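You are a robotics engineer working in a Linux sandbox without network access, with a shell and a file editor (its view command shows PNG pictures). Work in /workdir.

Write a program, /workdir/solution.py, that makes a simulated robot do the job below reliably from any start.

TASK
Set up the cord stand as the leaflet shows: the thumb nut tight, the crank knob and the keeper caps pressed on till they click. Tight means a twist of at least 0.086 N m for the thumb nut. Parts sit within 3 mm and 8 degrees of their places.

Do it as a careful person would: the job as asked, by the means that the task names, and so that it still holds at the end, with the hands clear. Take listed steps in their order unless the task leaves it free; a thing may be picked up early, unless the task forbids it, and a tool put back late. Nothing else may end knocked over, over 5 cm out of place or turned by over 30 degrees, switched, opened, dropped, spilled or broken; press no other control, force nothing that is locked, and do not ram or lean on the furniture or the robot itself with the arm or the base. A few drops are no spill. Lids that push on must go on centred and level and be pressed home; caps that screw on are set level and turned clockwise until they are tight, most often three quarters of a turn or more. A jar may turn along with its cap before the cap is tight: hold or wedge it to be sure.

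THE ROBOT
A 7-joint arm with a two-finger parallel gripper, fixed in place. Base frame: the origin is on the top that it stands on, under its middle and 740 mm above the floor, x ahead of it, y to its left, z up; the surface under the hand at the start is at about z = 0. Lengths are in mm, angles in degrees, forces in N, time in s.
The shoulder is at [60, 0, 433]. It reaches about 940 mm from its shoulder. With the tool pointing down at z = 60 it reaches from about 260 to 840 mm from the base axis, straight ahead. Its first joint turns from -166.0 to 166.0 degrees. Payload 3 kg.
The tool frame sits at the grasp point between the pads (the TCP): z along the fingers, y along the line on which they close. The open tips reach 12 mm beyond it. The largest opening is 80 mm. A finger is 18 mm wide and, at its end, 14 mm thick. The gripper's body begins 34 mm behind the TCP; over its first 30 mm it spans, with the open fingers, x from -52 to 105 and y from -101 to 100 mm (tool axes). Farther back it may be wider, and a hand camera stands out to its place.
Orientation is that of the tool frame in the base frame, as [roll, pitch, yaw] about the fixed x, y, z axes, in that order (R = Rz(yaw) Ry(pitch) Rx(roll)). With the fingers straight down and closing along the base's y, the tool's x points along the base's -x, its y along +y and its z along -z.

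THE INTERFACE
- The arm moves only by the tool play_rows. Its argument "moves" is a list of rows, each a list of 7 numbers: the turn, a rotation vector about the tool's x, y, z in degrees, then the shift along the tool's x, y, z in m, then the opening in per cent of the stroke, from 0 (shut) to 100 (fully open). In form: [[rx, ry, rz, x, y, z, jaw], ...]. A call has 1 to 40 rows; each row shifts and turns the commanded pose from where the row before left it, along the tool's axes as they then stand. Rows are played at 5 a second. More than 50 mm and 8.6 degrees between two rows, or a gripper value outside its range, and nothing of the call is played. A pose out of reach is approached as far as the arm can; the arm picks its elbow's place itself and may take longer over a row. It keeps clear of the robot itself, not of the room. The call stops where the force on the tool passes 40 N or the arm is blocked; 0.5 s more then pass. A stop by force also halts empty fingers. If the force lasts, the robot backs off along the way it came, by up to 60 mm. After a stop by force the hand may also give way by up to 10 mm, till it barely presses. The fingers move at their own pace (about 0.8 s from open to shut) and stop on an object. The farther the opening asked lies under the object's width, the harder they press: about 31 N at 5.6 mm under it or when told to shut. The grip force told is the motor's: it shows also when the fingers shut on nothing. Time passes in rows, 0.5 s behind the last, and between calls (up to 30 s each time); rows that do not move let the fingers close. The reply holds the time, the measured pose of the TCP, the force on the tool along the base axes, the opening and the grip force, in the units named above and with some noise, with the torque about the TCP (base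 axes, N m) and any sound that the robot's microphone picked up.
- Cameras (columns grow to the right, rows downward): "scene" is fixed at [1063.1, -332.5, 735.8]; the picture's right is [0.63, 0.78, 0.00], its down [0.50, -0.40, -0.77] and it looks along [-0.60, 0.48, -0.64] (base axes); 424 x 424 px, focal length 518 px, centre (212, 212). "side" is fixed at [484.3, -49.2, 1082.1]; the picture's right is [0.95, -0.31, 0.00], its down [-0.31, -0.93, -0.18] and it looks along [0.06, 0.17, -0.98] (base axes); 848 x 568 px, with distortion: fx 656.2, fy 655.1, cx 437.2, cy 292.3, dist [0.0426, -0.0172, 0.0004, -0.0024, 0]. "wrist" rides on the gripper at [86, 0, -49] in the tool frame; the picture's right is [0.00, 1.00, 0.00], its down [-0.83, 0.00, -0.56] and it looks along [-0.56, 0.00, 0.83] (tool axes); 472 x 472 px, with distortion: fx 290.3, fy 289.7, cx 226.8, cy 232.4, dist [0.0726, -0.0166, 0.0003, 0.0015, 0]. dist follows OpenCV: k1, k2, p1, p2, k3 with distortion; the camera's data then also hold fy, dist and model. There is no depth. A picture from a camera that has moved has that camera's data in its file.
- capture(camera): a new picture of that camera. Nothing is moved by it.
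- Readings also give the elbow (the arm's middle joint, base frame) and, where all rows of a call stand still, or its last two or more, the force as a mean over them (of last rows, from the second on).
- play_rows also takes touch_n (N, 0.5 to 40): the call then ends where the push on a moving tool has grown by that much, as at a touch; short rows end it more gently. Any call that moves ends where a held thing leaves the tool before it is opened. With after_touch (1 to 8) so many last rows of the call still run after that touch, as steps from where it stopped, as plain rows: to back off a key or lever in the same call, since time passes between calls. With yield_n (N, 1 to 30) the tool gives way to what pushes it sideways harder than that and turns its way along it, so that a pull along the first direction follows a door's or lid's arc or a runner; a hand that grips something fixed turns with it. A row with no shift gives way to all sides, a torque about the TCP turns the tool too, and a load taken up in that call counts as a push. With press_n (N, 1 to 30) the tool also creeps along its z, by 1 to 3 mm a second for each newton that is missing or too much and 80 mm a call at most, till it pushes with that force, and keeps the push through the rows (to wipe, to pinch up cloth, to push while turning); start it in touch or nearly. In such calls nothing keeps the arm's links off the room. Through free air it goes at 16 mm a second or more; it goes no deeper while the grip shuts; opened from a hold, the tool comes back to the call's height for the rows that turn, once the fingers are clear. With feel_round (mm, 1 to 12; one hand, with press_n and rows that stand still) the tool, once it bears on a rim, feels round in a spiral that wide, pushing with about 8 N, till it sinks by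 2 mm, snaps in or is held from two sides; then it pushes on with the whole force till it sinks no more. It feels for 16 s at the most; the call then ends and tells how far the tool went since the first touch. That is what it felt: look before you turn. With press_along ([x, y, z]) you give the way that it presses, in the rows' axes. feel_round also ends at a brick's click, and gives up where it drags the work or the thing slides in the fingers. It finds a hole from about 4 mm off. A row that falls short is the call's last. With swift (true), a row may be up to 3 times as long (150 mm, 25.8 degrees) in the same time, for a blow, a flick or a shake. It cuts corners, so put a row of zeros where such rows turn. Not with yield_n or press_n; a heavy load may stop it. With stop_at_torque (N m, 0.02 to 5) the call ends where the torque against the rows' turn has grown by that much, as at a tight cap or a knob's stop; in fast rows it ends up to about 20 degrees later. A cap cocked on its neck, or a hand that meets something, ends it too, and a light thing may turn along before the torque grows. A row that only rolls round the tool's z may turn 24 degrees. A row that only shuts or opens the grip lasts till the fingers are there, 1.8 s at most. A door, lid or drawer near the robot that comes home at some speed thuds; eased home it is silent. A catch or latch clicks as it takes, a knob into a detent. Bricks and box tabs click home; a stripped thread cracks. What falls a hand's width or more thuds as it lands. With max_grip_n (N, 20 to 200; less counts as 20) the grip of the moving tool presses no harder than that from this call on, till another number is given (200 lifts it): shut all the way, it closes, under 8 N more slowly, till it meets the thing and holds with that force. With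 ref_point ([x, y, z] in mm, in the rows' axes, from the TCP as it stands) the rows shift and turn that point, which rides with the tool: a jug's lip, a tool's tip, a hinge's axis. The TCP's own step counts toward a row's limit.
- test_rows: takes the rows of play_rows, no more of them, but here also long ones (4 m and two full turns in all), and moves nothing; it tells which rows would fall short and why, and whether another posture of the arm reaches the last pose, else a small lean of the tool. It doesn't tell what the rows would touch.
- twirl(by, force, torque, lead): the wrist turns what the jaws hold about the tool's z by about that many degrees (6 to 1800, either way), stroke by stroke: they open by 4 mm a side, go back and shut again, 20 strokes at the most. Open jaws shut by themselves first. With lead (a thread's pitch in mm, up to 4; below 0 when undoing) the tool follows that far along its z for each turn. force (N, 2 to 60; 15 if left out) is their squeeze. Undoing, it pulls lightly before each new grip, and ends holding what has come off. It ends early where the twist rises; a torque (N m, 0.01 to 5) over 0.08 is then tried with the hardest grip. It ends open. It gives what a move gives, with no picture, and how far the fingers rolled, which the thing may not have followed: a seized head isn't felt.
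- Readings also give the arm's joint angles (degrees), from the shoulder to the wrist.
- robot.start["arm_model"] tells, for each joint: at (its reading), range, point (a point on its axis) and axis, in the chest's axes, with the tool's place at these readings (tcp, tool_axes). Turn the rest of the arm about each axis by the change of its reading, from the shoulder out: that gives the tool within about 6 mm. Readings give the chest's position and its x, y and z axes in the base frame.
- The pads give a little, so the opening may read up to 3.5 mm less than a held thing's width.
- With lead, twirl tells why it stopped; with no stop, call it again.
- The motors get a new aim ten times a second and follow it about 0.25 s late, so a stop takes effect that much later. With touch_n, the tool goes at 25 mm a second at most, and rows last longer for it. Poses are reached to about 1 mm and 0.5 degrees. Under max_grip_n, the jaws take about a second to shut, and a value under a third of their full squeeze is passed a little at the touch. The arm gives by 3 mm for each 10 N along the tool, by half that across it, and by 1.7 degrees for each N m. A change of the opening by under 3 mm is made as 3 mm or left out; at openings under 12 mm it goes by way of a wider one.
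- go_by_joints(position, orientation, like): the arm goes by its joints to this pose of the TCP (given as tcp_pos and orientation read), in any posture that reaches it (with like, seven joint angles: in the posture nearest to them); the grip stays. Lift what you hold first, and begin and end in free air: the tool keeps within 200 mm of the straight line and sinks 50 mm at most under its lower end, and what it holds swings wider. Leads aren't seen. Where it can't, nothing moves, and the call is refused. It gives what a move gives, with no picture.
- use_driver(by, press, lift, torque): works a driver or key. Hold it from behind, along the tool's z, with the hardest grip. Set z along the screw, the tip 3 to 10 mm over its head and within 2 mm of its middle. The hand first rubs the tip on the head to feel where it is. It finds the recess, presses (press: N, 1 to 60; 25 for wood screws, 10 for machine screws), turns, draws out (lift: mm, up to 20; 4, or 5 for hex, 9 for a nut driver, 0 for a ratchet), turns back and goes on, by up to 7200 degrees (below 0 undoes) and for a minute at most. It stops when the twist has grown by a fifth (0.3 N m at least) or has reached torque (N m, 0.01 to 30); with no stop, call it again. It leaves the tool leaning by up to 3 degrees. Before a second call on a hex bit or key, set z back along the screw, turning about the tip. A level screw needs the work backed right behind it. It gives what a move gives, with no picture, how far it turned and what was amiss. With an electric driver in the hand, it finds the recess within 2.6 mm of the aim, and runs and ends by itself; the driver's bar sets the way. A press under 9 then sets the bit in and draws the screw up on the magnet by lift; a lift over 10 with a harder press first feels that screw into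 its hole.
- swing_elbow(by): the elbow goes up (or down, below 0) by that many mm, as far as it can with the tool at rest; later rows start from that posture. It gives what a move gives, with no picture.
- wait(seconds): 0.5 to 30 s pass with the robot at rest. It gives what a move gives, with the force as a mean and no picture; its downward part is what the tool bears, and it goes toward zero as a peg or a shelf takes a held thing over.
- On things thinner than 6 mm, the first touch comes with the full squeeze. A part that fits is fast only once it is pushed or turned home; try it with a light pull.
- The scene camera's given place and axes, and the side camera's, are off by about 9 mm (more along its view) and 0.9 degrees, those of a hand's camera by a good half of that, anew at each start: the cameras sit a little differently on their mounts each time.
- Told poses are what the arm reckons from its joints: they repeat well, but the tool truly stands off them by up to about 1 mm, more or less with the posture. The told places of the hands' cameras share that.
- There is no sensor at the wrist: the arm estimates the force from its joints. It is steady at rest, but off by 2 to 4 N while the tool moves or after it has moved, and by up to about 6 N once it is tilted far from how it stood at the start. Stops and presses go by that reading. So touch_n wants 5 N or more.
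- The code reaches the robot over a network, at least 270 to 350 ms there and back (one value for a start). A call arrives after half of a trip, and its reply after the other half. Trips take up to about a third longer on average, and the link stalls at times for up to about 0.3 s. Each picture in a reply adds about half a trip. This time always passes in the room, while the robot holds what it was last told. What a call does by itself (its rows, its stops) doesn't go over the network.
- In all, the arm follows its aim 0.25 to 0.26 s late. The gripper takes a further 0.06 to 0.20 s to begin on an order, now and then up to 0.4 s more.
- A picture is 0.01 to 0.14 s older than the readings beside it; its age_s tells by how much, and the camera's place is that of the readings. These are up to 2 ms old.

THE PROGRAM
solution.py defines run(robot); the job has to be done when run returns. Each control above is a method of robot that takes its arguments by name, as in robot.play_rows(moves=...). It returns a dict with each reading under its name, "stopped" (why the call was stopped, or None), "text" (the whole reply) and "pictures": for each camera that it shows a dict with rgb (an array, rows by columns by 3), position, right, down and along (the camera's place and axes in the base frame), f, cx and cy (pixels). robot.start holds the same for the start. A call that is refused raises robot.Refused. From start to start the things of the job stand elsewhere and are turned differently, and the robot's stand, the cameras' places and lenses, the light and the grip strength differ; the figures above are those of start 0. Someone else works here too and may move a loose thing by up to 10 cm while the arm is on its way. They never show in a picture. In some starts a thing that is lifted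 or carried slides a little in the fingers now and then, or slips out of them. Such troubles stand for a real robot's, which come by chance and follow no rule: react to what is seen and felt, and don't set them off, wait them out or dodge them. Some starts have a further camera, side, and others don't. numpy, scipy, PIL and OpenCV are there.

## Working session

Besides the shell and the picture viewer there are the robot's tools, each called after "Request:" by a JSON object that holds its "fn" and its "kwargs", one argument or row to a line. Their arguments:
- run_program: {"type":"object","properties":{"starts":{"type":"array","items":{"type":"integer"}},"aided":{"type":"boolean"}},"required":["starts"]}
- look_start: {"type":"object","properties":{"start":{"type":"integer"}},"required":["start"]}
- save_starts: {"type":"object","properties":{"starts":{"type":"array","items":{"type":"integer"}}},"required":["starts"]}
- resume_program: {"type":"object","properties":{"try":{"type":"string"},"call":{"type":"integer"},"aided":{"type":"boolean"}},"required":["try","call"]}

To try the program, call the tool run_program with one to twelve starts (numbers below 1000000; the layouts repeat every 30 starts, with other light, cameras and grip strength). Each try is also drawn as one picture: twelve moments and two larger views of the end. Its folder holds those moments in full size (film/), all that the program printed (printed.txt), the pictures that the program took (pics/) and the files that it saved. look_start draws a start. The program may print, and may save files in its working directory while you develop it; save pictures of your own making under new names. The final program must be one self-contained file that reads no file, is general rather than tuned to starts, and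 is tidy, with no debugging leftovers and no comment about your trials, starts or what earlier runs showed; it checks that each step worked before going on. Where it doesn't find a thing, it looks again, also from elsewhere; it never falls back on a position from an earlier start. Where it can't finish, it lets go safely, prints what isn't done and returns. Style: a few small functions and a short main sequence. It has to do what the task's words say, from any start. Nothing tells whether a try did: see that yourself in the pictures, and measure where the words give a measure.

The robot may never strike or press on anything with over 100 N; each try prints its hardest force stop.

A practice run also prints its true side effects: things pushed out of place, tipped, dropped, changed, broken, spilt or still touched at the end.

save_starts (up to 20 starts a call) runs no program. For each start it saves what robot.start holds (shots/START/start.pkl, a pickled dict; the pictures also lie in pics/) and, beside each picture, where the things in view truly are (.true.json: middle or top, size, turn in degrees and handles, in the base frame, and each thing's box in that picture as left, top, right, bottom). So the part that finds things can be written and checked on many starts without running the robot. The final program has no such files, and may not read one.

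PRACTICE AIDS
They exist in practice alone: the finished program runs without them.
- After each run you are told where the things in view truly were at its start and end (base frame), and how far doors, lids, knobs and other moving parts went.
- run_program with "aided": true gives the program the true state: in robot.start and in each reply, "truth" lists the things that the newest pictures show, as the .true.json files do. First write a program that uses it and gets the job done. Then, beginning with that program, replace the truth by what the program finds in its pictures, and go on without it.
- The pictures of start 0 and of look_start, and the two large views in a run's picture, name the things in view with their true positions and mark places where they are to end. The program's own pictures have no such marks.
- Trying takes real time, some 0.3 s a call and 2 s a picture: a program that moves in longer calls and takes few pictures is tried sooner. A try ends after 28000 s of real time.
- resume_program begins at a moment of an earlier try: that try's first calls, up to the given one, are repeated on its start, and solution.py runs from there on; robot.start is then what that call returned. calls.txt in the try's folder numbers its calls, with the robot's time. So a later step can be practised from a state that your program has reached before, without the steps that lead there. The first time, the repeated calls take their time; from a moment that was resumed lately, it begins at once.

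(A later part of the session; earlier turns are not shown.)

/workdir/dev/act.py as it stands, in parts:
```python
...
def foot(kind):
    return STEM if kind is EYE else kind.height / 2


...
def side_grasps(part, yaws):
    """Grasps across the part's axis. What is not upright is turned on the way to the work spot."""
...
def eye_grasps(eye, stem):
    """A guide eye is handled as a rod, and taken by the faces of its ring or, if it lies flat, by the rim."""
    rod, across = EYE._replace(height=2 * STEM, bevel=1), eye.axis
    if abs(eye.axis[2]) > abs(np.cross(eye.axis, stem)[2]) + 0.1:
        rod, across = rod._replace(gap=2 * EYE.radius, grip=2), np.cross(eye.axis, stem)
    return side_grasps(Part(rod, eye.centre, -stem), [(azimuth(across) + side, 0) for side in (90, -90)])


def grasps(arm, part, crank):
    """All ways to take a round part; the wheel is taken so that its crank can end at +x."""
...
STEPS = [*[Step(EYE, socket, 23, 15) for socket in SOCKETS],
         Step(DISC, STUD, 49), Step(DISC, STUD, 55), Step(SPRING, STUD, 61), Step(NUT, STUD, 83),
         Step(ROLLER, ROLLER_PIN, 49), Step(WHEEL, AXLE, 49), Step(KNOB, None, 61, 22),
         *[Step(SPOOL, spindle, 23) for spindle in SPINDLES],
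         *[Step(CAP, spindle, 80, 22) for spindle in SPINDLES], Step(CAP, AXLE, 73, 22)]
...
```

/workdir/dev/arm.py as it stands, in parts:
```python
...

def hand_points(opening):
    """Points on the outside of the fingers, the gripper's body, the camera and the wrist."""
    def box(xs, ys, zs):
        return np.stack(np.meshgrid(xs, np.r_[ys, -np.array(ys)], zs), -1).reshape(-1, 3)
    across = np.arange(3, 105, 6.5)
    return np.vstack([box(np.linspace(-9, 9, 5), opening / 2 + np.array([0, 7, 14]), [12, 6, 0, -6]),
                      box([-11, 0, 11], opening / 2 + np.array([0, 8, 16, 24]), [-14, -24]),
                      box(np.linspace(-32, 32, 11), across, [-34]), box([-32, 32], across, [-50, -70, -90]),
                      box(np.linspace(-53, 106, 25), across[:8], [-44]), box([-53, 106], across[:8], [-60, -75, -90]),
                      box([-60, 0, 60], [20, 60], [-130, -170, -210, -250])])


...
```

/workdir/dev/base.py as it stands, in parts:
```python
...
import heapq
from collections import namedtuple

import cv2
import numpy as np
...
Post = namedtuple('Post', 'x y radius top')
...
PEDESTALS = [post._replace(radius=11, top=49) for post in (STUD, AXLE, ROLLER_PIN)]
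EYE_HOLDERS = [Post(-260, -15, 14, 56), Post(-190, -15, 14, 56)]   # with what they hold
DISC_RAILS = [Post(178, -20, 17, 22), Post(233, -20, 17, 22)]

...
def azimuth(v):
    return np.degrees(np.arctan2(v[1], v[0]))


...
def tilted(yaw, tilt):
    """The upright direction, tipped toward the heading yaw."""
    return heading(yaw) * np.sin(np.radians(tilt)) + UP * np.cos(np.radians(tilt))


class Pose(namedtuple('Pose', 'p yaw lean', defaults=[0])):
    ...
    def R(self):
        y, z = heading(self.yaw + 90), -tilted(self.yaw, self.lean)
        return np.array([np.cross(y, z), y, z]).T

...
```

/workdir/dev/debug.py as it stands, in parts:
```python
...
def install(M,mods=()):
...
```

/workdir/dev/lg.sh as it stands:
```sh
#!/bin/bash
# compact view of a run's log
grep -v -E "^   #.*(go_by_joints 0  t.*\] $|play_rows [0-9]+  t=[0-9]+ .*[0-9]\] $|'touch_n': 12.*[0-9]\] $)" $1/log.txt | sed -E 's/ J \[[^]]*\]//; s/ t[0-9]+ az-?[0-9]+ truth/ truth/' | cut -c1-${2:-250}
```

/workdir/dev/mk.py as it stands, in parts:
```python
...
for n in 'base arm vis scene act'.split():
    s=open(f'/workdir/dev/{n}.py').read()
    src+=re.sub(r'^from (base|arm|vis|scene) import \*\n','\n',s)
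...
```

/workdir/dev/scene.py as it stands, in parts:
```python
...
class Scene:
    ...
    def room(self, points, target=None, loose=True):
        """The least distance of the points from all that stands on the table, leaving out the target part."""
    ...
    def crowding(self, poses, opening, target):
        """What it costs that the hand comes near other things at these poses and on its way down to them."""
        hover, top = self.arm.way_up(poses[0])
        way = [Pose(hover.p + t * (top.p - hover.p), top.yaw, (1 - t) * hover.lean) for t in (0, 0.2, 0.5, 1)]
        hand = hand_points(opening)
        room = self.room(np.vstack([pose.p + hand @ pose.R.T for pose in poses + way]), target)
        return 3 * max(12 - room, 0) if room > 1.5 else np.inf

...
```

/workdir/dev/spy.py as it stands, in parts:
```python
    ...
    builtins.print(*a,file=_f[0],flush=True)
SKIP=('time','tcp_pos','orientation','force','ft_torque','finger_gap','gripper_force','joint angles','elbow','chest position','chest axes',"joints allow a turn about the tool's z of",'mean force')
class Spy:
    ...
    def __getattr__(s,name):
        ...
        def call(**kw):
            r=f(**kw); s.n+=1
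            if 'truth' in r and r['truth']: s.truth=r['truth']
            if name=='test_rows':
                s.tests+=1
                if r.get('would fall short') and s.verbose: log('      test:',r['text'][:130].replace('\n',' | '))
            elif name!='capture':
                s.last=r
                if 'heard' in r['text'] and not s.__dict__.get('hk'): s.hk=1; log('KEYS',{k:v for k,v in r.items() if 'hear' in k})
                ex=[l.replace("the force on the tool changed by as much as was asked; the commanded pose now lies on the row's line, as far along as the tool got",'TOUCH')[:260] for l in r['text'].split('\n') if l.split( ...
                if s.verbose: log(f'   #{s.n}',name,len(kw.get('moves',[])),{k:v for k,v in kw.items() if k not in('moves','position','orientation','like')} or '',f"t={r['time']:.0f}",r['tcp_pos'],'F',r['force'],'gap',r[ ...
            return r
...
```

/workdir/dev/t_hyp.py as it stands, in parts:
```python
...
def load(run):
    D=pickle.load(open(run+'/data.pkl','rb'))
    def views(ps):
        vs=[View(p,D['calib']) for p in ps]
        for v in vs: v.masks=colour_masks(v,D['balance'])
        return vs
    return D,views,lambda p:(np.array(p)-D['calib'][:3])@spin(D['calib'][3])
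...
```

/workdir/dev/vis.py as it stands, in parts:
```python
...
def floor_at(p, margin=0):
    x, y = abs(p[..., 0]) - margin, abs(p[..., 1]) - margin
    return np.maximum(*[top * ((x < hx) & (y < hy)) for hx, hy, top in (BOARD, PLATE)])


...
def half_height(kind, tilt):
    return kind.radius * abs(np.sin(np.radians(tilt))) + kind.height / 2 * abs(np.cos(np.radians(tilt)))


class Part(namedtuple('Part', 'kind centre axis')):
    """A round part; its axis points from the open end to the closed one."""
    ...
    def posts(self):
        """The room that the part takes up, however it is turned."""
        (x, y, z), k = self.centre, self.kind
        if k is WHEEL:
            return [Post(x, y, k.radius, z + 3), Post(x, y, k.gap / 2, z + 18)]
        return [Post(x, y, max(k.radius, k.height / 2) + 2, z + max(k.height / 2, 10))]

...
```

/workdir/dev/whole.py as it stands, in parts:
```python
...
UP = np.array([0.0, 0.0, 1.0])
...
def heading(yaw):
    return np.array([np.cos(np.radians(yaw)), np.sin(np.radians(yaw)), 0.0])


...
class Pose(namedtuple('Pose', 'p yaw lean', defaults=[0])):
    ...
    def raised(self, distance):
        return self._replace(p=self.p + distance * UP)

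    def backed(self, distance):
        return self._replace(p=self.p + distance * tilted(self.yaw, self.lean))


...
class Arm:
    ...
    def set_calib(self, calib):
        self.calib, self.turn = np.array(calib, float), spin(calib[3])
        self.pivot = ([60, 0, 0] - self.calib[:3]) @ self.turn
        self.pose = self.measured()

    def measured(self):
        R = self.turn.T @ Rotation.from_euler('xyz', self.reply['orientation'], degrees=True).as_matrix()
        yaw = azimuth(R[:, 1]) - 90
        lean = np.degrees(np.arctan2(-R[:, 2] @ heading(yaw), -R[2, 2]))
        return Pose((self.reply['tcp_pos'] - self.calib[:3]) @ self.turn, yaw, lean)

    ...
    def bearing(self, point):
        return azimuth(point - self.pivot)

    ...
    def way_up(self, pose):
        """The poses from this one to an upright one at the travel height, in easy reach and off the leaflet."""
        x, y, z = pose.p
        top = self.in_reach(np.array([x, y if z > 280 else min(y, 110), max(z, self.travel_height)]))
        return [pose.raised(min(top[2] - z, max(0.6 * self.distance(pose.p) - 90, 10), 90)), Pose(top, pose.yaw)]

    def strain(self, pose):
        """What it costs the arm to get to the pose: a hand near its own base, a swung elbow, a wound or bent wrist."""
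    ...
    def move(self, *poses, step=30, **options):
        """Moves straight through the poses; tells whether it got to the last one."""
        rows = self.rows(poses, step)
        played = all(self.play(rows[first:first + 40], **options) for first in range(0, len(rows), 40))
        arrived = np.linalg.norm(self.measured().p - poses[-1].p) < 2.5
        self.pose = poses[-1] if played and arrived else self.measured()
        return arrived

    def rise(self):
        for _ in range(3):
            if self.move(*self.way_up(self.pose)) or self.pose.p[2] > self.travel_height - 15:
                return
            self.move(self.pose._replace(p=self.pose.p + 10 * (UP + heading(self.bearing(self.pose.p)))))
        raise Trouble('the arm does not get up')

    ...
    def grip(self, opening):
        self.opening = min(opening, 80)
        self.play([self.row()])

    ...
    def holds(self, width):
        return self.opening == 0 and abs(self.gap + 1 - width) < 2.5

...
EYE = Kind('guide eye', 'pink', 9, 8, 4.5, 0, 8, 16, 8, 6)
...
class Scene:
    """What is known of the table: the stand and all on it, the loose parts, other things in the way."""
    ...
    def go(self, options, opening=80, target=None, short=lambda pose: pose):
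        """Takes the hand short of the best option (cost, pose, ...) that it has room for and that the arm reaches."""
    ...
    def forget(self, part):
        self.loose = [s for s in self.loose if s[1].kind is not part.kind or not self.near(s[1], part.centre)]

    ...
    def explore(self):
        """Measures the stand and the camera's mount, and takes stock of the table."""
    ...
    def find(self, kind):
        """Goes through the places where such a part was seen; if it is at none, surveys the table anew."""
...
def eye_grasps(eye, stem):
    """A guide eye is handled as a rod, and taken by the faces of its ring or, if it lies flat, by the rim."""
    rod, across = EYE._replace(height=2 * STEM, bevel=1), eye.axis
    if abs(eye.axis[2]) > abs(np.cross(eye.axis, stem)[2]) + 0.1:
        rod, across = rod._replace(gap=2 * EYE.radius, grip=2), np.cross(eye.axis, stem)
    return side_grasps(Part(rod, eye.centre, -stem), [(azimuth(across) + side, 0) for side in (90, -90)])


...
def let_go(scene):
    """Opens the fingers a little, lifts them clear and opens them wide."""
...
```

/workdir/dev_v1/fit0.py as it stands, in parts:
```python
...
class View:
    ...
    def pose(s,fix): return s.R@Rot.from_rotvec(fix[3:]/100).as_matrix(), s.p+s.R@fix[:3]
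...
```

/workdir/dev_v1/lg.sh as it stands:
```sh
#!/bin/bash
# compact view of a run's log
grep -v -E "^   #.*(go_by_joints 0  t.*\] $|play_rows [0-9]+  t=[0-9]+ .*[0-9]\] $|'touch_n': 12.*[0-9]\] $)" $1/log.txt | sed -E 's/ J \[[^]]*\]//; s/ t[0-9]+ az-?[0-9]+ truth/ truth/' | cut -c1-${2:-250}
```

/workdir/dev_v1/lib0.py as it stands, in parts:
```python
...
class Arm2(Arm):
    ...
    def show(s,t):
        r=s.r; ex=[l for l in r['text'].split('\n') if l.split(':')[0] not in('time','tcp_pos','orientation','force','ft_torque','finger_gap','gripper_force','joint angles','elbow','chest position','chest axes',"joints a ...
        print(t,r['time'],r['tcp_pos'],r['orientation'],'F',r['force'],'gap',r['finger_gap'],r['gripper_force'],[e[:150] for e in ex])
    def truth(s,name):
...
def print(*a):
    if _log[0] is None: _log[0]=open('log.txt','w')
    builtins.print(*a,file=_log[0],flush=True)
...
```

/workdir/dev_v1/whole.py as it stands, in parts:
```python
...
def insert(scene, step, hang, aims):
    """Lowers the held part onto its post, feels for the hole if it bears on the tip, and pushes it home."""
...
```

```bash
cd /workdir; dev/lg.sh runs/024_start7 200 | sed -n '/> mount/,$p' | grep -v -E "^> (inspect|empty_hand)|NEW|! (go|mount|lower|take)" | head -60
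```

```text
> mount  guide eye 23 [call 86]
  hyp c-6.2 m8.1 t90 | c0.4 m14.2 t0 | c6.7 m13.7 t34 guide eye@[-260.   -14.4   47.2] truth d=[  0.5  -1.7 -14.2] tilt 0 yaw 90
  stem [-0.0, -0.0, -1.0] az-180 truth d=[  0.5  -1.7 -14. ] tilt 0 yaw 90
> take G(c0 P([-260.   -14.4   53. ] y178 l0) w8 lay0 h44 True) d701 rel17 [call 106]
  cover 0.81 guide eye@[-260.   -14.4   47. ] truth d=[  0.5  -1.7 -14. ] tilt 0 yaw 90
  inhand [('guide eye', array([ 0.2,  0.6, 20.1]), 0)] tcp err [0.3 0.3 0.1]
> lower  guide eye 23 44.00 [90 -90] [call 113]
KEYS {'heard': 'thud'}
   #114 play_rows 4  t=155 [690.5, 306.8, 207.9] F [1.0, 0.4, -0.6] gap 0.0 ['heard: thud', 'stopped in row 4: the held thing left the tool; the commanded pose is now the measured one']
  inhand [] tcp err [-0.3  0.3  0. ]
> mount  guide eye 23 [call 121]
  hyp c-5.1 m9.5 t90 | c0.4 m15.1 t0 | c3.8 m18.2 t90 guide eye@[-260.3  -14.1   46.8] truth d=[  0.   -1.3 -13.8] tilt 0 yaw 91
  stem [-0.0, -0.0, -1.0] az-180 truth d=[  0.   -1.3 -14. ] tilt 0 yaw 91
> take G(c0 P([-260.3  -14.1   53. ] y-3 l0) w8 lay0 h44 True) d702 rel196 [call 140]
  cover 0.73 guide eye@[-260.3  -14.1   47. ] truth d=[  0.   -1.3 -14. ] tilt 0 yaw 91
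   #146 play_rows 12  t=205 [690.6, 307.3, 101.5] F [1.5, 0.8, 1.6] gap 0.0 ['stopped in row 7: the held thing left the tool; the commanded pose is now the measured one']
  inhand [] tcp err [0. 0. 0.]
> mount  guide eye 23 [call 150]
  hyp c-5.2 m8.7 t90 | c1.0 m14.7 t0 | c7.6 m14.1 t13 guide eye@[-259.9  -14.6   47.1] truth d=[  0.3  -1.4 -14.1] tilt 0 yaw 90
  stem [-0.0, -0.0, -1.0] az-180 truth d=[  0.3  -1.4 -14. ] tilt 0 yaw 90
> take G(c30 P([-259.9  -14.6   53. ] y177 l0) w8 lay0 h44 True) d701 rel16 [call 169]
  cover 0.82 guide eye@[-259.9  -14.6   47. ] truth d=[  0.3  -1.4 -14. ] tilt 0 yaw 90
  inhand [('guide eye', array([-0.3,  0.8, 20.9]), 0)] tcp err [-0.   0.  -0.1]
> lower  guide eye 23 44.00 [90 -90] [call 176]
   #181 play_rows 13 {'touch_n': 8} t=266 [566.4, 120.5, 80.7] F [0.5, -0.4, 1.2] gap 7.8 ['stopped in row 12: TOUCH']
  inhand [('guide eye', array([ 0.1,  0.6, 20.7]), 0)] tcp err [0. 0. 0.]
> push_home  guide eye 23 P([-40.  30.  67.] y-90 l0) [call 182]
   #183 play_rows 10 {'press_n': 10, 'press_along': [-1.710977576986164e-32, 0.0, 1.0], 'feel_round': 5} t=270 [566.3, 120.4, 67.0] F [-0.9, -0.1, 3.6] gap 7.8 ['the tool went since the first touch: [
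   #184 play_rows 10 {'press_n': 15, 'press_along': [0.0034906620481832593, 0.0, 0.9999939076206742]} t=273 [566.5, 120.5, 66.9] F [-5.5, -1.2, 15.3] gap 7.8 
  inhand [('guide eye', array([ 0.1,  0.7, 20.9]), 1)] tcp err [0. 0. 0.]
> check_seated  guide eye 23 [call 188]
  cover 0.83 guide eye@[-40  30  61] truth d=[  0.4  -0.2 -14. ] tilt 0 yaw 180
  cover 0.75 guide eye@[-40  30  61] truth d=[  0.4  -0.2 -14. ] tilt 0 yaw 180
> mount  guide eye 23 [call 198]
  hyp c-6.6 m5.6 t90 | c-0.7 m13.1 t0 | c6.2 m11.6 t63 guide eye@[-190.1  -14.3   46.9] truth d=[  0.6  -1.1 -13.9] tilt 0 yaw 90
  stem [-0.0, -0.0, -1.0] az-180 truth d=[  0.6  -1.1 -14. ] tilt 0 yaw 90
> take G(c0 P([-190.1  -14.3   53. ] y-4 l0) w8 lay0 h44 True) d636 rel197 [call 217]
  cover 0.74 guide eye@[-190.1  -14.3   47. ] truth d=[  0.6  -1.1 -14. ] tilt 0 yaw 90
   #223 play_rows 12  t=333 [641.0, 257.5, 89.3] F [1.4, -0.3, 0.2] gap 0.0 ['stopped in row 5: the held thing left the tool; the commanded pose is now the measured one']
  inhand [] tcp err [0. 0. 0.]
> mount  guide eye 23 [call 227]
  hyp c-6.7 m6.0 t90 | c-1.5 m13.3 t0 | c5.7 m12.0 t47 guide eye@[-190.3  -15.2   46.5] truth d=[  0.1  -0.9 -13.5] tilt 0 yaw 91
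  stem [-0.0, -0.0, -1.0] az-180 truth d=[  0.1  -0.9 -14. ] tilt 0 yaw 91
> take G(c0 P([-190.3  -15.2   53. ] y-177 l0) w8 lay0 h44 True) d636 rel24 [call 246]
  cover 0.79 guide eye@[-190.3  -15.2   47. ] truth d=[  0.1  -0.9 -14. ] tilt 0 yaw 91
  inhand [] tcp err [ 0.2  0.4 -0. ]
> mount  guide eye 23 [call 256]
  hyp c-6.4 m7.2 t90 | c2.5 m14.7 t0 | c4.6 m9.6 t68 guide eye@[-154.1  -14.5   17.3] truth d=[-14.2  -0.8   3.7] tilt 101 yaw 90
  stem [1.0, 0.07, 0.06] az4 truth d=[-14.2  -0.8   3.7] tilt 101 yaw 90
> mount  guide eye 23 [call 273]
  hyp c-6.9 m7.3 t90 | c1.9 m15.3 t0 | c3.4 m17.7 t90 guide eye@[-154.7  -14.8   17.9] truth d=[-13.7  -0.6   3.1] tilt 101 yaw 90
  stem [1.0, 0.05, 0.05] az3 truth d=[-13.7  -0.6   3.1] tilt 101 yaw 90
> mount  guide eye 23 [call 290]
  hyp c-6.2 m7.2 t90 | c2.8 m14.8 t0 | c4.8 m10.3 t72 guide eye@[-154.6  -14.6   17.4] truth d=[-13.7  -0.8   3.6] tilt 101 yaw 90
  stem [1.0, 0.05, 0.05] az3 truth d=[-13.7  -0.8   3.6] tilt 101 yaw 90
> mount  guide eye 23 [call 307]
  hyp c-4.2 m8.6 t90 | c-0.8 m14.8 t90 | c2.8 m15.1 t0 guide eye@[-154.5  -14.3   17.6] truth d=[-13.8  -1.1   3.4] tilt 101 yaw 90
  stem [1.0, 0.07, 0.06] az4 truth d=[-13.8  -1.1   3.4] tilt 101 yaw 90
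cpu 20.685626227
```

```bash
cd /workdir; grep -E "^   #(10[7-9]|11[0-4]|14[2-6]|22[0-3]|24[89]|25[0-3]) " runs/024_start7/log.txt | sed -E 's/ J \[[^]]*\]//' | cut -c1-150; echo; grep -m1 -A9 "> take" runs/019_start7/log.txt | sed -E 's/ J \[[^]]*\]//' | cut -c1-150; sed -n '108,116p' runs/024_start7/calls.txt | cut -c1-200; echo; for d in runs/0*_start*; do n=$(grep -c "> take" $d/log.txt 2>/dev/null); [ "${n:-0}" -gt 0 ] && echo -n "$(basename $d):$(grep -c 'left the tool' $d/log.txt)/$n  "; done; echo; cat dev/t_slide.py
```

```text
   #108 play_rows 1  t=144 [690.6, 307.1, 97.7] F [1.7, 0.0, -1.6] gap 26.0 
   #109 play_rows 6 {'touch_n': 12} t=146 [690.6, 307.1, 68.0] F [0.8, 1.5, -0.8] gap 26.0 
   #110 play_rows 6 {'touch_n': 12} t=148 [690.7, 306.9, 52.1] F [0.0, -0.8, 0.6] gap 26.0 
   #111 play_rows 1  t=149 [690.7, 307.2, 52.5] F [-0.9, -0.4, 1.1] gap 8.0 
   #112 play_rows 12  t=153 [690.5, 306.7, 143.1] F [0.2, 0.7, 0.7] gap 8.0 
   #114 play_rows 4  t=155 [690.5, 306.8, 207.9] F [1.0, 0.4, -0.6] gap 0.0 ['heard: thud', 'stopped in row 4: the held thing left the tool; the comma
   #142 play_rows 1  t=198 [690.5, 307.1, 97.7] F [0.2, 0.0, -0.8] gap 26.2 
   #143 play_rows 6 {'touch_n': 12} t=200 [691.4, 307.3, 68.2] F [-0.3, 1.4, 1.3] gap 26.2 
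   #144 play_rows 6 {'touch_n': 12} t=202 [690.6, 306.9, 52.6] F [0.1, -0.4, 1.4] gap 26.2 
   #145 play_rows 1  t=203 [690.5, 307.2, 52.8] F [-0.7, -0.1, 1.6] gap 8.0 
   #146 play_rows 12  t=205 [690.6, 307.3, 101.5] F [1.5, 0.8, 1.6] gap 0.0 ['stopped in row 7: the held thing left the tool; the commanded pose is no
   #220 play_rows 6 {'touch_n': 12} t=328 [641.0, 257.9, 68.5] F [0.3, 0.6, 1.9] gap 26.0 
   #221 play_rows 6 {'touch_n': 12} t=330 [641.6, 257.6, 52.5] F [-0.4, 0.5, 1.0] gap 26.0 
   #222 play_rows 1  t=331 [640.9, 257.9, 52.5] F [-2.1, 1.4, 1.0] gap 8.0 
   #223 play_rows 12  t=333 [641.0, 257.5, 89.3] F [1.4, -0.3, 0.2] gap 0.0 ['stopped in row 5: the held thing left the tool; the commanded pose is no
   #248 play_rows 1  t=374 [640.4, 258.6, 97.5] F [0.4, -0.8, 2.6] gap 25.8 
   #249 play_rows 6 {'touch_n': 12} t=376 [640.9, 258.4, 68.1] F [-1.1, 1.4, 1.0] gap 25.8 
   #250 play_rows 6 {'touch_n': 12} t=378 [641.1, 258.7, 52.7] F [0.2, -0.1, 0.4] gap 25.8 
   #251 play_rows 1  t=380 [641.1, 258.7, 52.9] F [-0.1, -0.2, 0.5] gap 8.0 
   #252 play_rows 12  t=383 [640.9, 258.0, 143.0] F [0.7, 1.1, -0.4] gap 1.3 

> take G(c3 P([-260.   -14.3   56. ] y179 l0) w8 lay0 h13 True) d701 rel18 [call 108]
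  cover 0.82 guide eye@[-260.   -14.3   47. ] t90 az89 truth d=[  0.5  -1.8 -14. ] tilt 0 yaw 90
   #110 play_rows 1  t=144 [690.5, 307.2, 101.0] F [2.0, -1.0, 0.4] gap 26.0 
   #111 play_rows 6 {'touch_n': 12} t=146 [690.1, 307.0, 70.8] F [1.2, 1.6, -0.6] gap 26.0 
   #112 play_rows 6 {'touch_n': 12} t=148 [690.6, 307.2, 56.0] F [0.9, -0.4, 0.7] gap 26.0 
   #113 play_rows 1  t=150 [690.5, 307.4, 56.1] F [0.3, 0.1, 0.9] gap 7.8 
  inhand [('guide eye', array([-0. ,  0.8, 23.1]), 1)] tcp err [-0.1 -0.3  0.1]
   #115 play_rows 12  t=153 [690.3, 306.6, 145.4] F [0.3, 3.3, -0.1] gap 7.8 
  inhand [('guide eye', array([ 0.7,  1.2, 23.4]), 0)] tcp err [ 0.6  0.1 -0.6]
> insert  guide eye 23 47.00 [90 -90] [call 116]
108 143.8 s play_rows
109 145.8 s play_rows
110 147.9 s play_rows
111 149.4 s play_rows
112 152.6 s play_rows
113 152.9 s capture
114 154.7 s play_rows
115 158.2 s go_by_joints
116 158.6 s test_rows

013_start25:0/20  014_start0:0/15  014_start1:0/20  014_start10:0/5  014_start2:1/22  014_start7:0/16  014_start9:0/10  019_start0:0/22  019_start10:0/4  019_start2:0/4  019_start28:0/5  019_start7:1/9  019_start9:1/11  022_start1:0/5  022_start13:2/5  022_start4:0/5  024_start10:0/22  024_start2:1/1  024_start28:0/22  024_start7:3/5  024_start9:0/5  
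import pickle,sys,glob,numpy as np
from base import *
np.set_printoptions(precision=1,suppress=True)
for run in sorted(sum([glob.glob(f'/workdir/runs/{a}_start*') for a in sys.argv[1:]],[])):
    try: D=pickle.load(open(run+'/data.pkl','rb'))
    except Exception: continue
    loc=lambda p:(np.array(p)-D['calib'][:3])@spin(D['calib'][3])
    last=None; n=0
    for name,call,pic,pose,truth,gap in D['held']:
        pose=Pose(*pose); T=[t for t in truth or [] if t['name'].split()[-1]==name.split()[-1] and np.linalg.norm(loc(t['centre'])-pose.p)<35]
        if not T or gap<3: last=None; continue
        t=min(T,key=lambda t:np.linalg.norm(loc(t['centre'])-pose.p)); d=(loc(t['centre'])-pose.p)@pose.R
        if last and last[0]==name and call-last[1]<13 and pose.lean-last[4]<1:
            n+=1
            if np.linalg.norm(d-last[2])>2.2 or abs(t['tilt']-last[3])>3 and abs(pose.lean-last[4])<1: print(run[-11:],name,call,last[2],last[3],'->',d,t['tilt'],gap)
        last=(name,call,d,t['tilt'],pose.lean)
    print(run[-11:],n,'pairs')
```

```bash
cd /workdir; grep -n "> take" runs/024_start9/log.txt | tail -1; sed -n "$(grep -n '> take' runs/024_start9/log.txt | tail -1 | cut -d: -f1),\$p" runs/024_start9/log.txt | cut -c1-330 | head -24
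```

```text
251:> take G(c0 P([232.9 -20.3  30. ] y-135 l0) w30 lay0 h14 True) d223 rel143 [call 294]
> take G(c0 P([232.9 -20.3  30. ] y-135 l0) w30 lay0 h14 True) d223 rel143 [call 294]
  cover 0.88 tension disc@[232.9 -20.3  19. ] t0 az0 truth d=[-0.5  1.5  0.7] tilt 0 yaw -0
   #296 play_rows 1  t=475 [194.5, -178.1, 73.9] F [0.4, -0.2, 1.0] gap 48.0 J [-84, 39, 36, 172, 44, -33, -184] 
   #297 play_rows 6 {'touch_n': 12} t=477 [195.1, -178.5, 44.6] F [0.0, 0.1, 0.6] gap 48.0 J [-67, 42, 16, 171, 20, -33, -162] 
   #298 play_rows 6 {'touch_n': 12} t=479 [195.2, -178.4, 31.1] F [0.2, -1.1, 0.8] gap 48.0 J [-48, 44, -6, 169, -8, -33, -136] 
   #299 play_rows 1  t=480 [195.0, -178.2, 32.1] F [0.4, -0.6, 1.1] gap 27.9 J [-48, 44, -6, 170, -8, -33, -136] 
   #300 play_rows 6  t=482 [194.9, -178.0, 68.2] F [0.2, -0.2, -1.2] gap 27.9 J [-36, 35, -20, 174, -23, -29, -122] ["out of reach, approached as far as the arm can: row 6 (row 6: the arm would meet the robot's body; short by 5.0 mm and 0.0 degrees)"]
  inhand [('tension disc', array([ 1. , -0.1, 13.2]), 0)] tcp err [0. 0. 0.]
> lower  tension disc 55 14.00 [0 15 30 45 60 75] [call 301]
   #302 play_rows 7  t=484 [194.8, -178.1, 68.0] F [0.1, -0.2, -1.2] gap 27.9 J [-36, 35, -20, 174, -23, -29, -122] ["out of reach, approached as far as the arm can: row 1 (row 1: the arm would meet the robot's body; short by 22.0 mm and 0.0 degrees)"]
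   #303 play_rows 1  t=485 [200.5, -185.7, 78.6] F [0.0, 0.3, -0.9] gap 27.9 J [-37, 31, -20, 174, -24, -25, -122] 
   #304 play_rows 6  t=486 [200.6, -185.7, 83.7] F [0.2, -0.4, -0.1] gap 27.9 J [-33, 30, -26, 174, -31, -25, -117] ["out of reach, approached as far as the arm can: row 1 (row 1: the arm would meet the robot's body; short by 20.0 mm and 0.0 degrees)"]
   #305 play_rows 1  t=487 [207.2, -193.9, 94.1] F [-0.4, 0.2, -0.6] gap 27.9 J [-34, 26, -26, 174, -33, -20, -116] 
   #306 play_rows 6  t=488 [206.4, -194.0, 145.5] F [0.2, -1.7, -0.1] gap 27.9 J [-59, 7, -13, 174, -67, -2, -95] ['out of reach, approached as far as the arm can: row 2 (row 2: joint 4 at its end (1 is at the shoulder); short by 5.0 mm and 0.0 degrees)']
   #307 play_rows 1  t=490 [210.4, -198.3, 149.8] F [-0.7, -0.9, -0.2] gap 27.9 J [-88, 6, 16, 174, -68, 2, -94] ["out of reach, approached as far as the arm can: row 1 (row 1: the arm would meet the robot's body; short by 7.0 mm and 0.0 degrees)"]
! travel TROUBLE the arm does not get up
! go TROUBLE the arm does not get up
! lower TROUBLE the arm does not get up
! mount TROUBLE the arm does not get up
> empty_hand  tension disc [call 307]
> set_down  tension disc [call 307]
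   #308 play_rows 5  t=491 [210.3, -198.3, 149.9] F [-0.8, -0.9, -0.4] gap 27.9 J [-88, 6, 16, 174, -68, 2, -94] ['out of reach, approached as far as the arm can: row 1 (row 1: joint 4 at its end (1 is at the shoulder); short by 23.0 mm and 0.0 degrees)']
   #309 play_rows 1  t=492 [210.3, -198.3, 149.9] F [-0.7, -0.8, -0.4] gap 27.9 J [-88, 6, 16, 174, -68, 2, -94] ["out of reach, approached as far as the arm can: row 1 (row 1: the arm would meet the robot's body; short by 13.0 mm and 0.0 degrees)"]
   #310 play_rows 5  t=493 [210.3, -198.3, 149.9] F [-0.8, -0.8, -0.4] gap 27.9 J [-88, 6, 16, 174, -68, 2, -94] ['out of reach, approached as far as the arm can: row 1 (row 1: joint 4 at its end (1 is at the shoulder); short by 23.0 mm and 0.0 degrees)']
```

```bash
cd /workdir/dev; python3 - <<'E'
def sub(f,a,b,n=1):
    s=open(f).read(); assert s.count(a)>=1,(f,a); assert n!=1 or s.count(a)==1,(f,a,s.count(a)); open(f,'w').write(s.replace(a,b))
sub('arm.py','''        for _ in range(3):
            if self.move(*self.way_up(self.pose)) or self.pose.p[2] > self.travel_height - 15:
                return
            self.move(self.pose._replace(p=self.pose.p + 10 * (UP + heading(self.bearing(self.pose.p)))))
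''','''        """Goes up to the travel height; where the arm's own body is in the way, it goes outward first."""
        via, top = self.way_up(self.pose)
        for outward in 0, 10, 20, 30, 30:
            if self.move(via, top) or self.pose.p[2] > self.travel_height - 15:
                return
            via = self.pose._replace(p=self.pose.p + outward * heading(self.bearing(self.pose.p)))
''')
sub('spy.py',"'gap',r['finger_gap'],","'gap',r['finger_gap'],r['gripper_force'],")
E
python3 mk.py dev; cat > /workdir/solution.py <<'E'
import sys,pickle
sys.path.insert(0,'/workdir/dev')
import whole,debug
from whole import *
def exp(robot):
    scene=Scene(robot); scene.explore(); arm=scene.arm; res=[]
    for i in range(24):
        try:
            if i==0 or res[-1][1]!='ok':
                part,views=scene.find(EYE)
                if part.centre[2]<40: scene.forget(part); part,views=scene.find(EYE)
                if part.centre[2]<40: break
                g=scene.go(list(eye_grasps(part,-UP)),26,part,short=lambda p:p.backed(45))
                arm.grip(26)
            v='ABC'[i%3]; pose=g.pose.raised(3*(v=='C'))
            arm.move(pose,step=4,touch_n=12); arm.grip(0); f=arm.reply['gripper_force'],arm.gap
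            if v=='B': robot.wait(seconds=1)
            t=arm.reply['time']
            ok=arm.move(pose.raised(70),step=8) and arm.holds(8) and arm.move(pose.raised(20),step=8) and arm.holds(8) and arm.move(pose,step=4,touch_n=8) and arm.holds(8)
            res.append((v,'ok' if ok else 'LOST' if not arm.holds(8) else 'touch',f,round(arm.reply['time']-t,1),round(arm.measured().p[2]-pose.p[2])))
            arm.grip(26)
            if not ok: let_go(scene)
        except Trouble as e: print(e); break
    print(' '.join(f'{r[0]}{r[2]}' if r[1]=='ok' and j<3 else r[0] if r[1]=='ok' else str(r) for j,r in enumerate(res)))
whole.run=exp
run=debug.install(whole)
E
```

```text
undefined: set() lines 1130 longest 128
eye [(0, 0, 0, 44, 8), (58, 50, -35, 42, 18), (44, 50, -32, 45, 8)]
```

Request:
{"fn": "run_program", "kwargs": {
  "starts": [7,2],
  "aided": true
}}

```text
start 7: the program ran to its end; ended at 937 s after 563 calls; force stops 0; side effects: none; picture: runs/025_start7/film.png
truly, at the start (base frame, mm): cord spool middle [737.0, 269.0, 37.0], turned -135.0 degrees; guide eye middle [689.0, 308.0, 33.0], turned -45.0 degrees; tension disc middle [376.0, 2.0, 19.0], turned -135.0 degrees; cord spool middle [692.0, 198.0, 37.0], turned -135.0 degrees; guide eye middle [640.0, 258.0, 33.0], turned -45.0 degrees; tension disc middle [337.0, -37.0, 19.0], turned -135.0 degrees; tension spring middle [266.0, -80.0, 5.0], turned -45.0 degrees; measuring wheel middle [415.0, -80.0, 21.0], turned -135.0 degrees; pinch roller middle [180.0, 30.0, 7.0], turned -17.0 degrees; thumb nut middle [479.0, 257.0, 10.0], turned 0.0 degrees; crank knob middle [218.0, -43.0, 8.0], turned -176.0 degrees; keeper cap middle [670.0, 500.0, 8.0], turned -170.0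 degrees; keeper cap middle [683.0, 397.0, 8.0], turned 13.0 degrees; keeper cap middle [383.0, 143.0, 17.0], turned -116.0 degrees
truly, at the end (base frame, mm): cord spool middle [737.0, 269.0, 37.0], turned -135.0 degrees; guide eye middle [689.0, 308.0, 33.0], turned -43.0 degrees; tension disc middle [376.0, 2.0, 19.0], turned -135.0 degrees; cord spool middle [692.0, 197.0, 37.0], turned -135.0 degrees; guide eye middle [640.0, 258.0, 33.0], turned -45.0 degrees; tension disc middle [337.0, -37.0, 19.0], turned -135.0 degrees; tension spring middle [266.0, -80.0, 5.0], turned -45.0 degrees; measuring wheel middle [415.0, -80.0, 21.0], turned -135.0 degrees; pinch roller middle [180.0, 30.0, 7.0], turned -17.0 degrees; thumb nut middle [479.0, 257.0, 10.0], turned 0.0 degrees; crank knob middle [218.0, -43.0, 8.0], turned -176.0 degrees; keeper cap middle [670.0, 500.0, 8.0], turned -170.0 degrees; keeper cap middle [683.0, 397.0, 8.0], turned 13.0 degrees; keeper cap middle [383.0, 143.0, 17.0], turned -116.0 degrees; red runner middle [887.0, 336.0, 20.0], turned -135.0 degrees; green handle middle [951.0, 266.0, 30.0], turned -135.0 degrees
('A', 'LOST', (26.2, 8.0), 1.5, 32) ('B', 'touch', (26.1, 8.0), 8.6, 7) ('C', 'touch', (25.9, 7.8), 6.7, 7) ('A', 'touch', (25.6, 8.0), 7.0, 6) ('B', 'touch', (26.1, 8.0), 8.6, 6) ('C', 'touch', (25.7, 7.8), 6.8, 7) ('A', 'touch', (25.6, 7.8), 6.8, 8) ('B', 'touch', (25.4, 7.8), 8.7, 8) C ('A', 'touch', (26.2, 7.8), 6.9, 8) ('B', 'touch', (26.4, 8.0), 8.7, 6) C A B ('C', 'touch', (25.8, 7.8), 6.7, 3) ('A', 'touch', (25.8, 8.0), 6.8, 6) B C A B C ('A', 'touch', (25.7, 7.8), 2.6, 73) ('B', 'touch', (26.2, 8.0), 8.6, 7) ('C', 'touch', (25.8, 7.8), 7.1, 7)

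start 2: the program ran to its end; ended at 682 s after 406 calls; force stops 0; side effects: none; picture: runs/025_start2/film.png
truly, at the start (base frame, mm): cord spool middle [779.0, 307.0, 37.0], turned 26.0 degrees; guide eye middle [689.0, 378.0, 33.0], turned -45.0 degrees; tension disc middle [376.0, 72.0, 19.0], turned -135.0 degrees; cord spool middle [674.0, 152.0, 33.0], turned -162.0 degrees; guide eye middle [640.0, 329.0, 33.0], turned -45.0 degrees; tension disc middle [337.0, 33.0, 19.0], turned -135.0 degrees; tension spring middle [247.0, 97.0, 8.0], turned -101.0 degrees; measuring wheel middle [441.0, -26.0, 21.0], turned -86.0 degrees; pinch roller middle [234.0, -35.0, 7.0], turned -42.0 degrees; thumb nut middle [348.0, 205.0, 7.0], turned -55.0 degrees; crank knob middle [279.0, 71.0, 17.0], turned -12.0 degrees; keeper cap middle [609.0, 511.0, 8.0], turned 15.0 degrees; keeper cap middle [604.0, 434.0, 17.0], turned -69.0 degrees; keeper cap middle [392.0, 222.0, 17.0], turned 47.0 degrees
truly, at the end (base frame, mm): cord spool middle [779.0, 307.0, 37.0], turned 26.0 degrees; guide eye middle [690.0, 378.0, 33.0], turned -47.0 degrees; tension disc middle [376.0, 72.0, 19.0], turned -135.0 degrees; cord spool middle [674.0, 151.0, 33.0], turned -162.0 degrees; guide eye middle [640.0, 329.0, 33.0], turned -45.0 degrees; tension disc middle [337.0, 33.0, 19.0], turned -135.0 degrees; tension spring middle [247.0, 97.0, 8.0], turned -101.0 degrees; measuring wheel middle [441.0, -26.0, 21.0], turned -86.0 degrees; pinch roller middle [234.0, -35.0, 7.0], turned -42.0 degrees; thumb nut middle [348.0, 205.0, 7.0], turned -55.0 degrees; crank knob middle [281.0, 71.0, 17.0], turned -12.0 degrees; keeper cap middle [609.0, 511.0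, 8.0], turned 15.0 degrees; keeper cap middle [604.0, 434.0, 17.0], turned -69.0 degrees; keeper cap middle [392.0, 222.0, 17.0], turned 47.0 degrees; red runner middle [887.0, 407.0, 20.0], turned -135.0 degrees; cord stand base middle [516.0, 184.0, 51.0], turned -135.0 degrees
A(37.9, 7.8) B(38.1, 7.8) ('C', 'touch', (38.3, 7.8), 4.9, 23) A ('B', 'touch', (38.2, 7.8), 8.8, 7) ('C', 'touch', (38.4, 7.8), 6.8, 7) A B C A B C ('A', 'touch', (38.2, 7.8), 4.8, 23) ('B', 'touch', (38.2, 7.8), 8.7, 8) C A B ('C', 'touch', (37.8, 7.8), 6.8, 3) ('A', 'touch', (38.1, 7.8), 7.1, 7) B C A B ('C', 'touch', (38.1, 7.8), 5.7, 23)
```

```bash
cd /workdir/dev; python3 - <<'E'
def sub(f,a,b,n=1):
    s=open(f).read(); assert s.count(a)>=1,(f,a); assert n!=1 or s.count(a)==1,(f,a,s.count(a)); open(f,'w').write(s.replace(a,b))
sub('base.py',"EYE_HOLDERS = [Post(-260, -15, 14, 56), Post(-190, -15, 14, 56)]   # with what they hold\nDISC_RAILS = [Post(178, -20, 17, 22), Post(233, -20, 17, 22)]","EYE_HOLDERS = [Post(-260, -15, 14, 21), Post(-190, -15, 14, 21)]\nDISC_RAILS = [Post(178, -20, 17, 16), Post(233, -20, 17, 16)]")
sub('act.py','''    return side_grasps(Part(rod, eye.centre, -stem), [(azimuth(across) + side, 0) for side in (90, -90)])''','''    yaws = [(azimuth(across) + side + skew, 4 * abs(skew)) for side in (90, -90) for skew in range(-45, 46, 15)]
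    return side_grasps(Part(rod, eye.centre, -stem), yaws)''')
E
cat > t_feas.py <<'E'
import pickle,types,sys,numpy as np,cv2
from multiprocessing import Pool
from act import *
D=pickle.load(open('/workdir/runs/024_start10/data.pkl','rb'))
def scene(n):
    sc=Scene(types.SimpleNamespace(start=pickle.load(open('/workdir/shots/10/start.pkl','rb')))); sc.arm.set_calib(D['calib']); sc.loose=[]
    c=cv2.imread('/workdir/runs/024_start10/clutter.png',0)[::-1].astype(float); sc.clutter=np.where(c>0,c,-99.)
    for s in STEPS[:n]:
        p=s.post or Post(108,20,2.5,73); z=s.seat+foot(s.kind)-6*(s.kind is NUT)
        sc.posts.append(Post(p.x,p.y,s.kind.radius,z+(9 if s.kind is EYE else s.kind.height/2)))
    return sc
def job(a):
    n,lying,y=a; sc=scene(n); k=STEPS[n].kind; rng=np.random.default_rng(y+100); out=''
    for x in range(-170,171,10):
        az=rng.uniform(0,360); z=floor_at(np.array([x,y,0]))
        if k is EYE: part=Part(k,np.array([x,y,z+4.]),UP)
        else: part=Part(k,np.array([x,y,z+half_height(k,90*lying)]),tilted(az,90*lying))
        if sc.room(np.array([[x,y,z+1.]]))<min(k.radius,k.height/2 if lying else 99): out+=' '; continue
        ways=sorted(eye_grasps(part,heading(az)) if k is EYE else grasps(sc.arm,part,0),key=lambda g:g.cost); seen=set(); ok=False
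        for g in ways:
            key=(round(g.pose.yaw),g.pose.lean,*np.round(g.pose.p))
            if key in seen: continue
            seen.add(key)
            if sc.crowding([g.pose.backed(45),g.pose],g.width+MARGIN,part)<np.inf and sc.arm.strain(g.pose)<np.inf: ok=True; break
        out+='.' if ok else '#'
    return out
MARGIN=18
if __name__=='__main__':
    cases=[(0,1),(2,0),(4,1),(5,0),(8,1),(11,0),(13,1)]
    ys=list(range(90,-91,-10))
    with Pool() as P: R=[P.map(job,[(n,l,y) for y in ys]) for n,l in cases]
    for grp in (range(4),range(4,7)):
        print(' | '.join(f'{STEPS[cases[i][0]].kind.name} {cases[i]} {"".join(R[i]).count("#")}'.ljust(35) for i in grp))
        if len(sys.argv)<2:
            for j in range(len(ys)): print(' | '.join(R[i][j] for i in grp))
E
nproc; time OMP_NUM_THREADS=1 python3 t_feas.py
```

```text
2
Still running in the background as job /tmp/bash_jobs.1000/7d02dedcf96e (pid 5119).
```

```bash
kill -- -$(cat /tmp/bash_jobs.1000/7d02dedcf96e/pid); cd /workdir/dev; python3 - <<'E'
def sub(f,a,b,n=1):
    s=open(f).read(); assert s.count(a)>=1,(f,a); assert n!=1 or s.count(a)==1,(f,a,s.count(a)); open(f,'w').write(s.replace(a,b))
sub('arm.py',"def hand_points(opening):","@cache\ndef hand_points(opening):")
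sub('base.py',"from collections import namedtuple\n","from collections import namedtuple\nfrom functools import cache\n")
E
cat > /tmp/p.py <<'E'
import sys; sys.path.insert(0,'/workdir/dev')
import cProfile,pstats,t_feas
cProfile.run('print(t_feas.job((11,0,30)))','/tmp/prof'); pstats.Stats('/tmp/prof').sort_stats('cumtime').print_stats(12)
E
OMP_NUM_THREADS=1 timeout 500 python3 /tmp/p.py | cut -c1-130 | grep -v "^$" | head -22
```

```text
....            #####         .....
Sat Dec 26 06:17:05 2026    /tmp/prof
         4261007 function calls (4232536 primitive calls) in 20.801 seconds
   Ordered by: cumulative time
   List reduced from 333 to 12 due to restriction <12>
   ncalls  tottime  percall  cumtime  percall filename:lineno(function)
        1    0.000    0.000   20.821   20.821 {built-in method builtins.exec}
        1    0.001    0.001   20.820   20.820 <string>:1(<module>)
        1    0.236    0.236   20.820   20.820 /workdir/dev/t_feas.py:12(job)
     4223    1.757    0.000   16.286    0.004 /workdir/dev/scene.py:34(crowding)
     4258    8.056    0.002   10.153    0.002 /workdir/dev/scene.py:22(room)
    34768    0.254    0.000    4.141    0.000 /workdir/dev/base.py:67(R)
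104318/76094    0.099    0.000    3.262    0.000 {built-in method builtins.sorted}
     6886    0.403    0.000    3.185    0.000 /workdir/dev/act.py:24(side_grasps)
     9408    0.331    0.000    1.945    0.000 /workdir/dev/act.py:18(clear_of_floor)
     4258    0.769    0.000    1.623    0.000 /workdir/dev/scene.py:31(clutter_at)
```

```bash
cd /workdir/dev; python3 - <<'E'
def sub(f,a,b,n=1):
    s=open(f).read(); assert s.count(a)>=1,(f,a); assert n!=1 or s.count(a)==1,(f,a,s.count(a)); open(f,'w').write(s.replace(a,b))
sub('t_feas.py',"range(-170,171,10)","range(-156,157,12)")
sub('t_feas.py',"range(90,-91,-10)","range(84,-85,-14)")
sub('t_feas.py',"            if sc.crowding(","            if sc.room((g.pose.p+hand_points(g.width+MARGIN)@g.pose.R.T)[::3],part)>1.5 and sc.crowding(")
sub('t_feas.py',"ljust(35)","ljust(27)")
sub('t_feas.py',"cases=[(0,1),(2,0),(4,1),(5,0),(8,1),(11,0),(13,1)]","cases=[(0,1),(2,0),(4,1),(5,0),(8,1),(9,0),(11,0),(13,1)]")
sub('t_feas.py',"range(4,7)","range(4,8)")
E
time OMP_NUM_THREADS=1 timeout 570 python3 t_feas.py
```

```text
guide eye (0, 1) 178        | tension disc (2, 0) 55      | spring (4, 1) 133           | thumb nut (5, 0) 55        
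.######################.... | .....#..................... | ..##############.#.###..... | .....##....................
#.#..##.................#.. | ........................... | ..#.........#...........#.. | ...........................
..#...######............##. | ..... .##  ................ | ..#......#...#..........#.. | ......###. ................
.##.. ###  ###...#......##. | ....   #    ###.###  ...... | ..#.. ###  ##....#.#....##. | ....   #    ##...##  ......
.##..####   ###.###  ...##. | ....   #     ##.##    ..... | ..#...###   ###..##  ...#.. | ....  .#    ######    .....
#########  ## #####  ...##. | ....####       ###    ..... | .###.####  #   ####  #..##. | ....####        ##    .....
.##.########   #######..### | ....########    ###   ....  | ..#...######   #######..##. | ....#######     ###  #.....
.##.#####  ## #########.##. | ....####       ####   ....  | .##..####  #   ####..##.#.  | ....####        ###  #.... 
.##..####   #######  ##.#.. | ....   #     #####    ....  | ..#.#.###   ##.#.##  #..#.. | ....  .#    ######    .... 
.##.. ###  .##..###  .#.##. | ....   #    ###.##    ....  | ..#.. ###  ###..###  ...##. | ....   #    ##..##    .....
.##....#.........#......##. | ..... .##  ........  ...... | .##.......#..#...#......##. | .......#.. ........  ......
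..#.....................#.. | ........................... | ........................##. | ...........................
...######################.. | ........................... | ....###.#.....##..#.#.##... | ...........................
crank knob (8, 1) 128       | cord spool (9, 0) 0         | keeper cap (11, 0) 58       | keeper cap (13, 1) 124     
..###########..#.#.###..... | ...................  ...... | ...####.................... | ..###########..#.#.###.....
..#........##....##.#...... | .................       ... | ..#.   #................... | ..##. ##...##..####.#......
..#...#..###.#...#     .#.. | ...    .     ...         .. | ..#     #####.###      .#.. | ..#     ####.#.###     .#..
..#.  ###   ##.##       ##. | ...          ..          .. | ..          ####        #.. | ..#     #   #####       ##.
..#.. ##    ####        #.. | ...                       . | ..          ####        ... | ..#         ####        #..
.########  #   #        ##. | ....                        | ..#     #      #        ... | .##    ##  #   #        ##.
#.#..#######    #       ##. |  .......                    | ..##########            #.. | ..##########    #       ##.
.##..####  #   ##      ###  |  ...                        | ..#     #      ##      .#.  | .##    ##  #   ##      ##. 
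..#.. ##    #######   #.#.  |  ..                     .   | ..          ######    #...  | ..#         #######   ###. 
..#.  ###   ##.####   #.##. | ...          ....      ..   | ..          ##..##    ..... | ..#     #   ##.####   #.##.
..#.......####...##.....##. | ...    .     .....     ...  | ..#     ##................. | ..#     ######...##.....##.
.........................#. | ...................  ...... | ....   .................... | ..... .#.................#.
....###.#.....##..#.#.#.... | ........................... | ........................... | .....#..#.....##..#.#.#....
real	3m11.996s
user	6m4.868s
sys	0m0.421s
```

```bash
cd /workdir/dev; head -12 t_probe.py | cut -c1-200; ls /workdir/runs/024_start10/film | head -20; cd /workdir/runs/024_start10; python3 -c "
import cv2,glob
f=sorted(glob.glob('film/*.png')); print([cv2.imread(x).shape for x in f[:3]])"
```

```text
import pickle,numpy as np,re,collections,sys
P=pickle.load(open(sys.argv[1],'rb'))
print(len(P),collections.Counter(p[8] if p[6] is None else ('ok' if not p[7][0] else re.sub(r'[-\d.]+','#',p[7][0])[:70]) for p in P).most_common(8))
P=[p for p in P if p[6] is not None]
ok=np.array([not p[7][0] for p in P]); near=np.array([p[5] for p in P]); miss=np.array([p[6][1] for p in P]); d=np.array([p[1] for p in P]); lean=np.array([p[3] for p in P]); rel=np.array([p[2] for p 
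q=np.array([p[6][0] for p in P])
def table(a,ea,b,eb,na,nb):
    print(na,'\\',nb,eb)
    for lo,hi in zip(ea,ea[1:]):
        print(f'{lo:5}',' '.join(f"{(ok&m).sum():3}/{m.sum():<3}" for l,h in zip(eb,eb[1:]) for m in [(a>=lo)&(a<hi)&(b>=l)&(b<h)]))
table(near,[75,90,100,110,120,130,145,170,300],miss,[0,1,3,8,15,30,999],'near','miss')
out=lean*np.cos(np.radians(rel))
00_0s.png
01_54s.png
02_99s.png
03_212s.png
04_333s.png
05_516s.png
06_713s.png
07_889s.png
08_1104s.png
09_1514s.png
10_1866s.png
11_2230s.png
[(400, 640, 3), (400, 640, 3), (400, 640, 3)]
```

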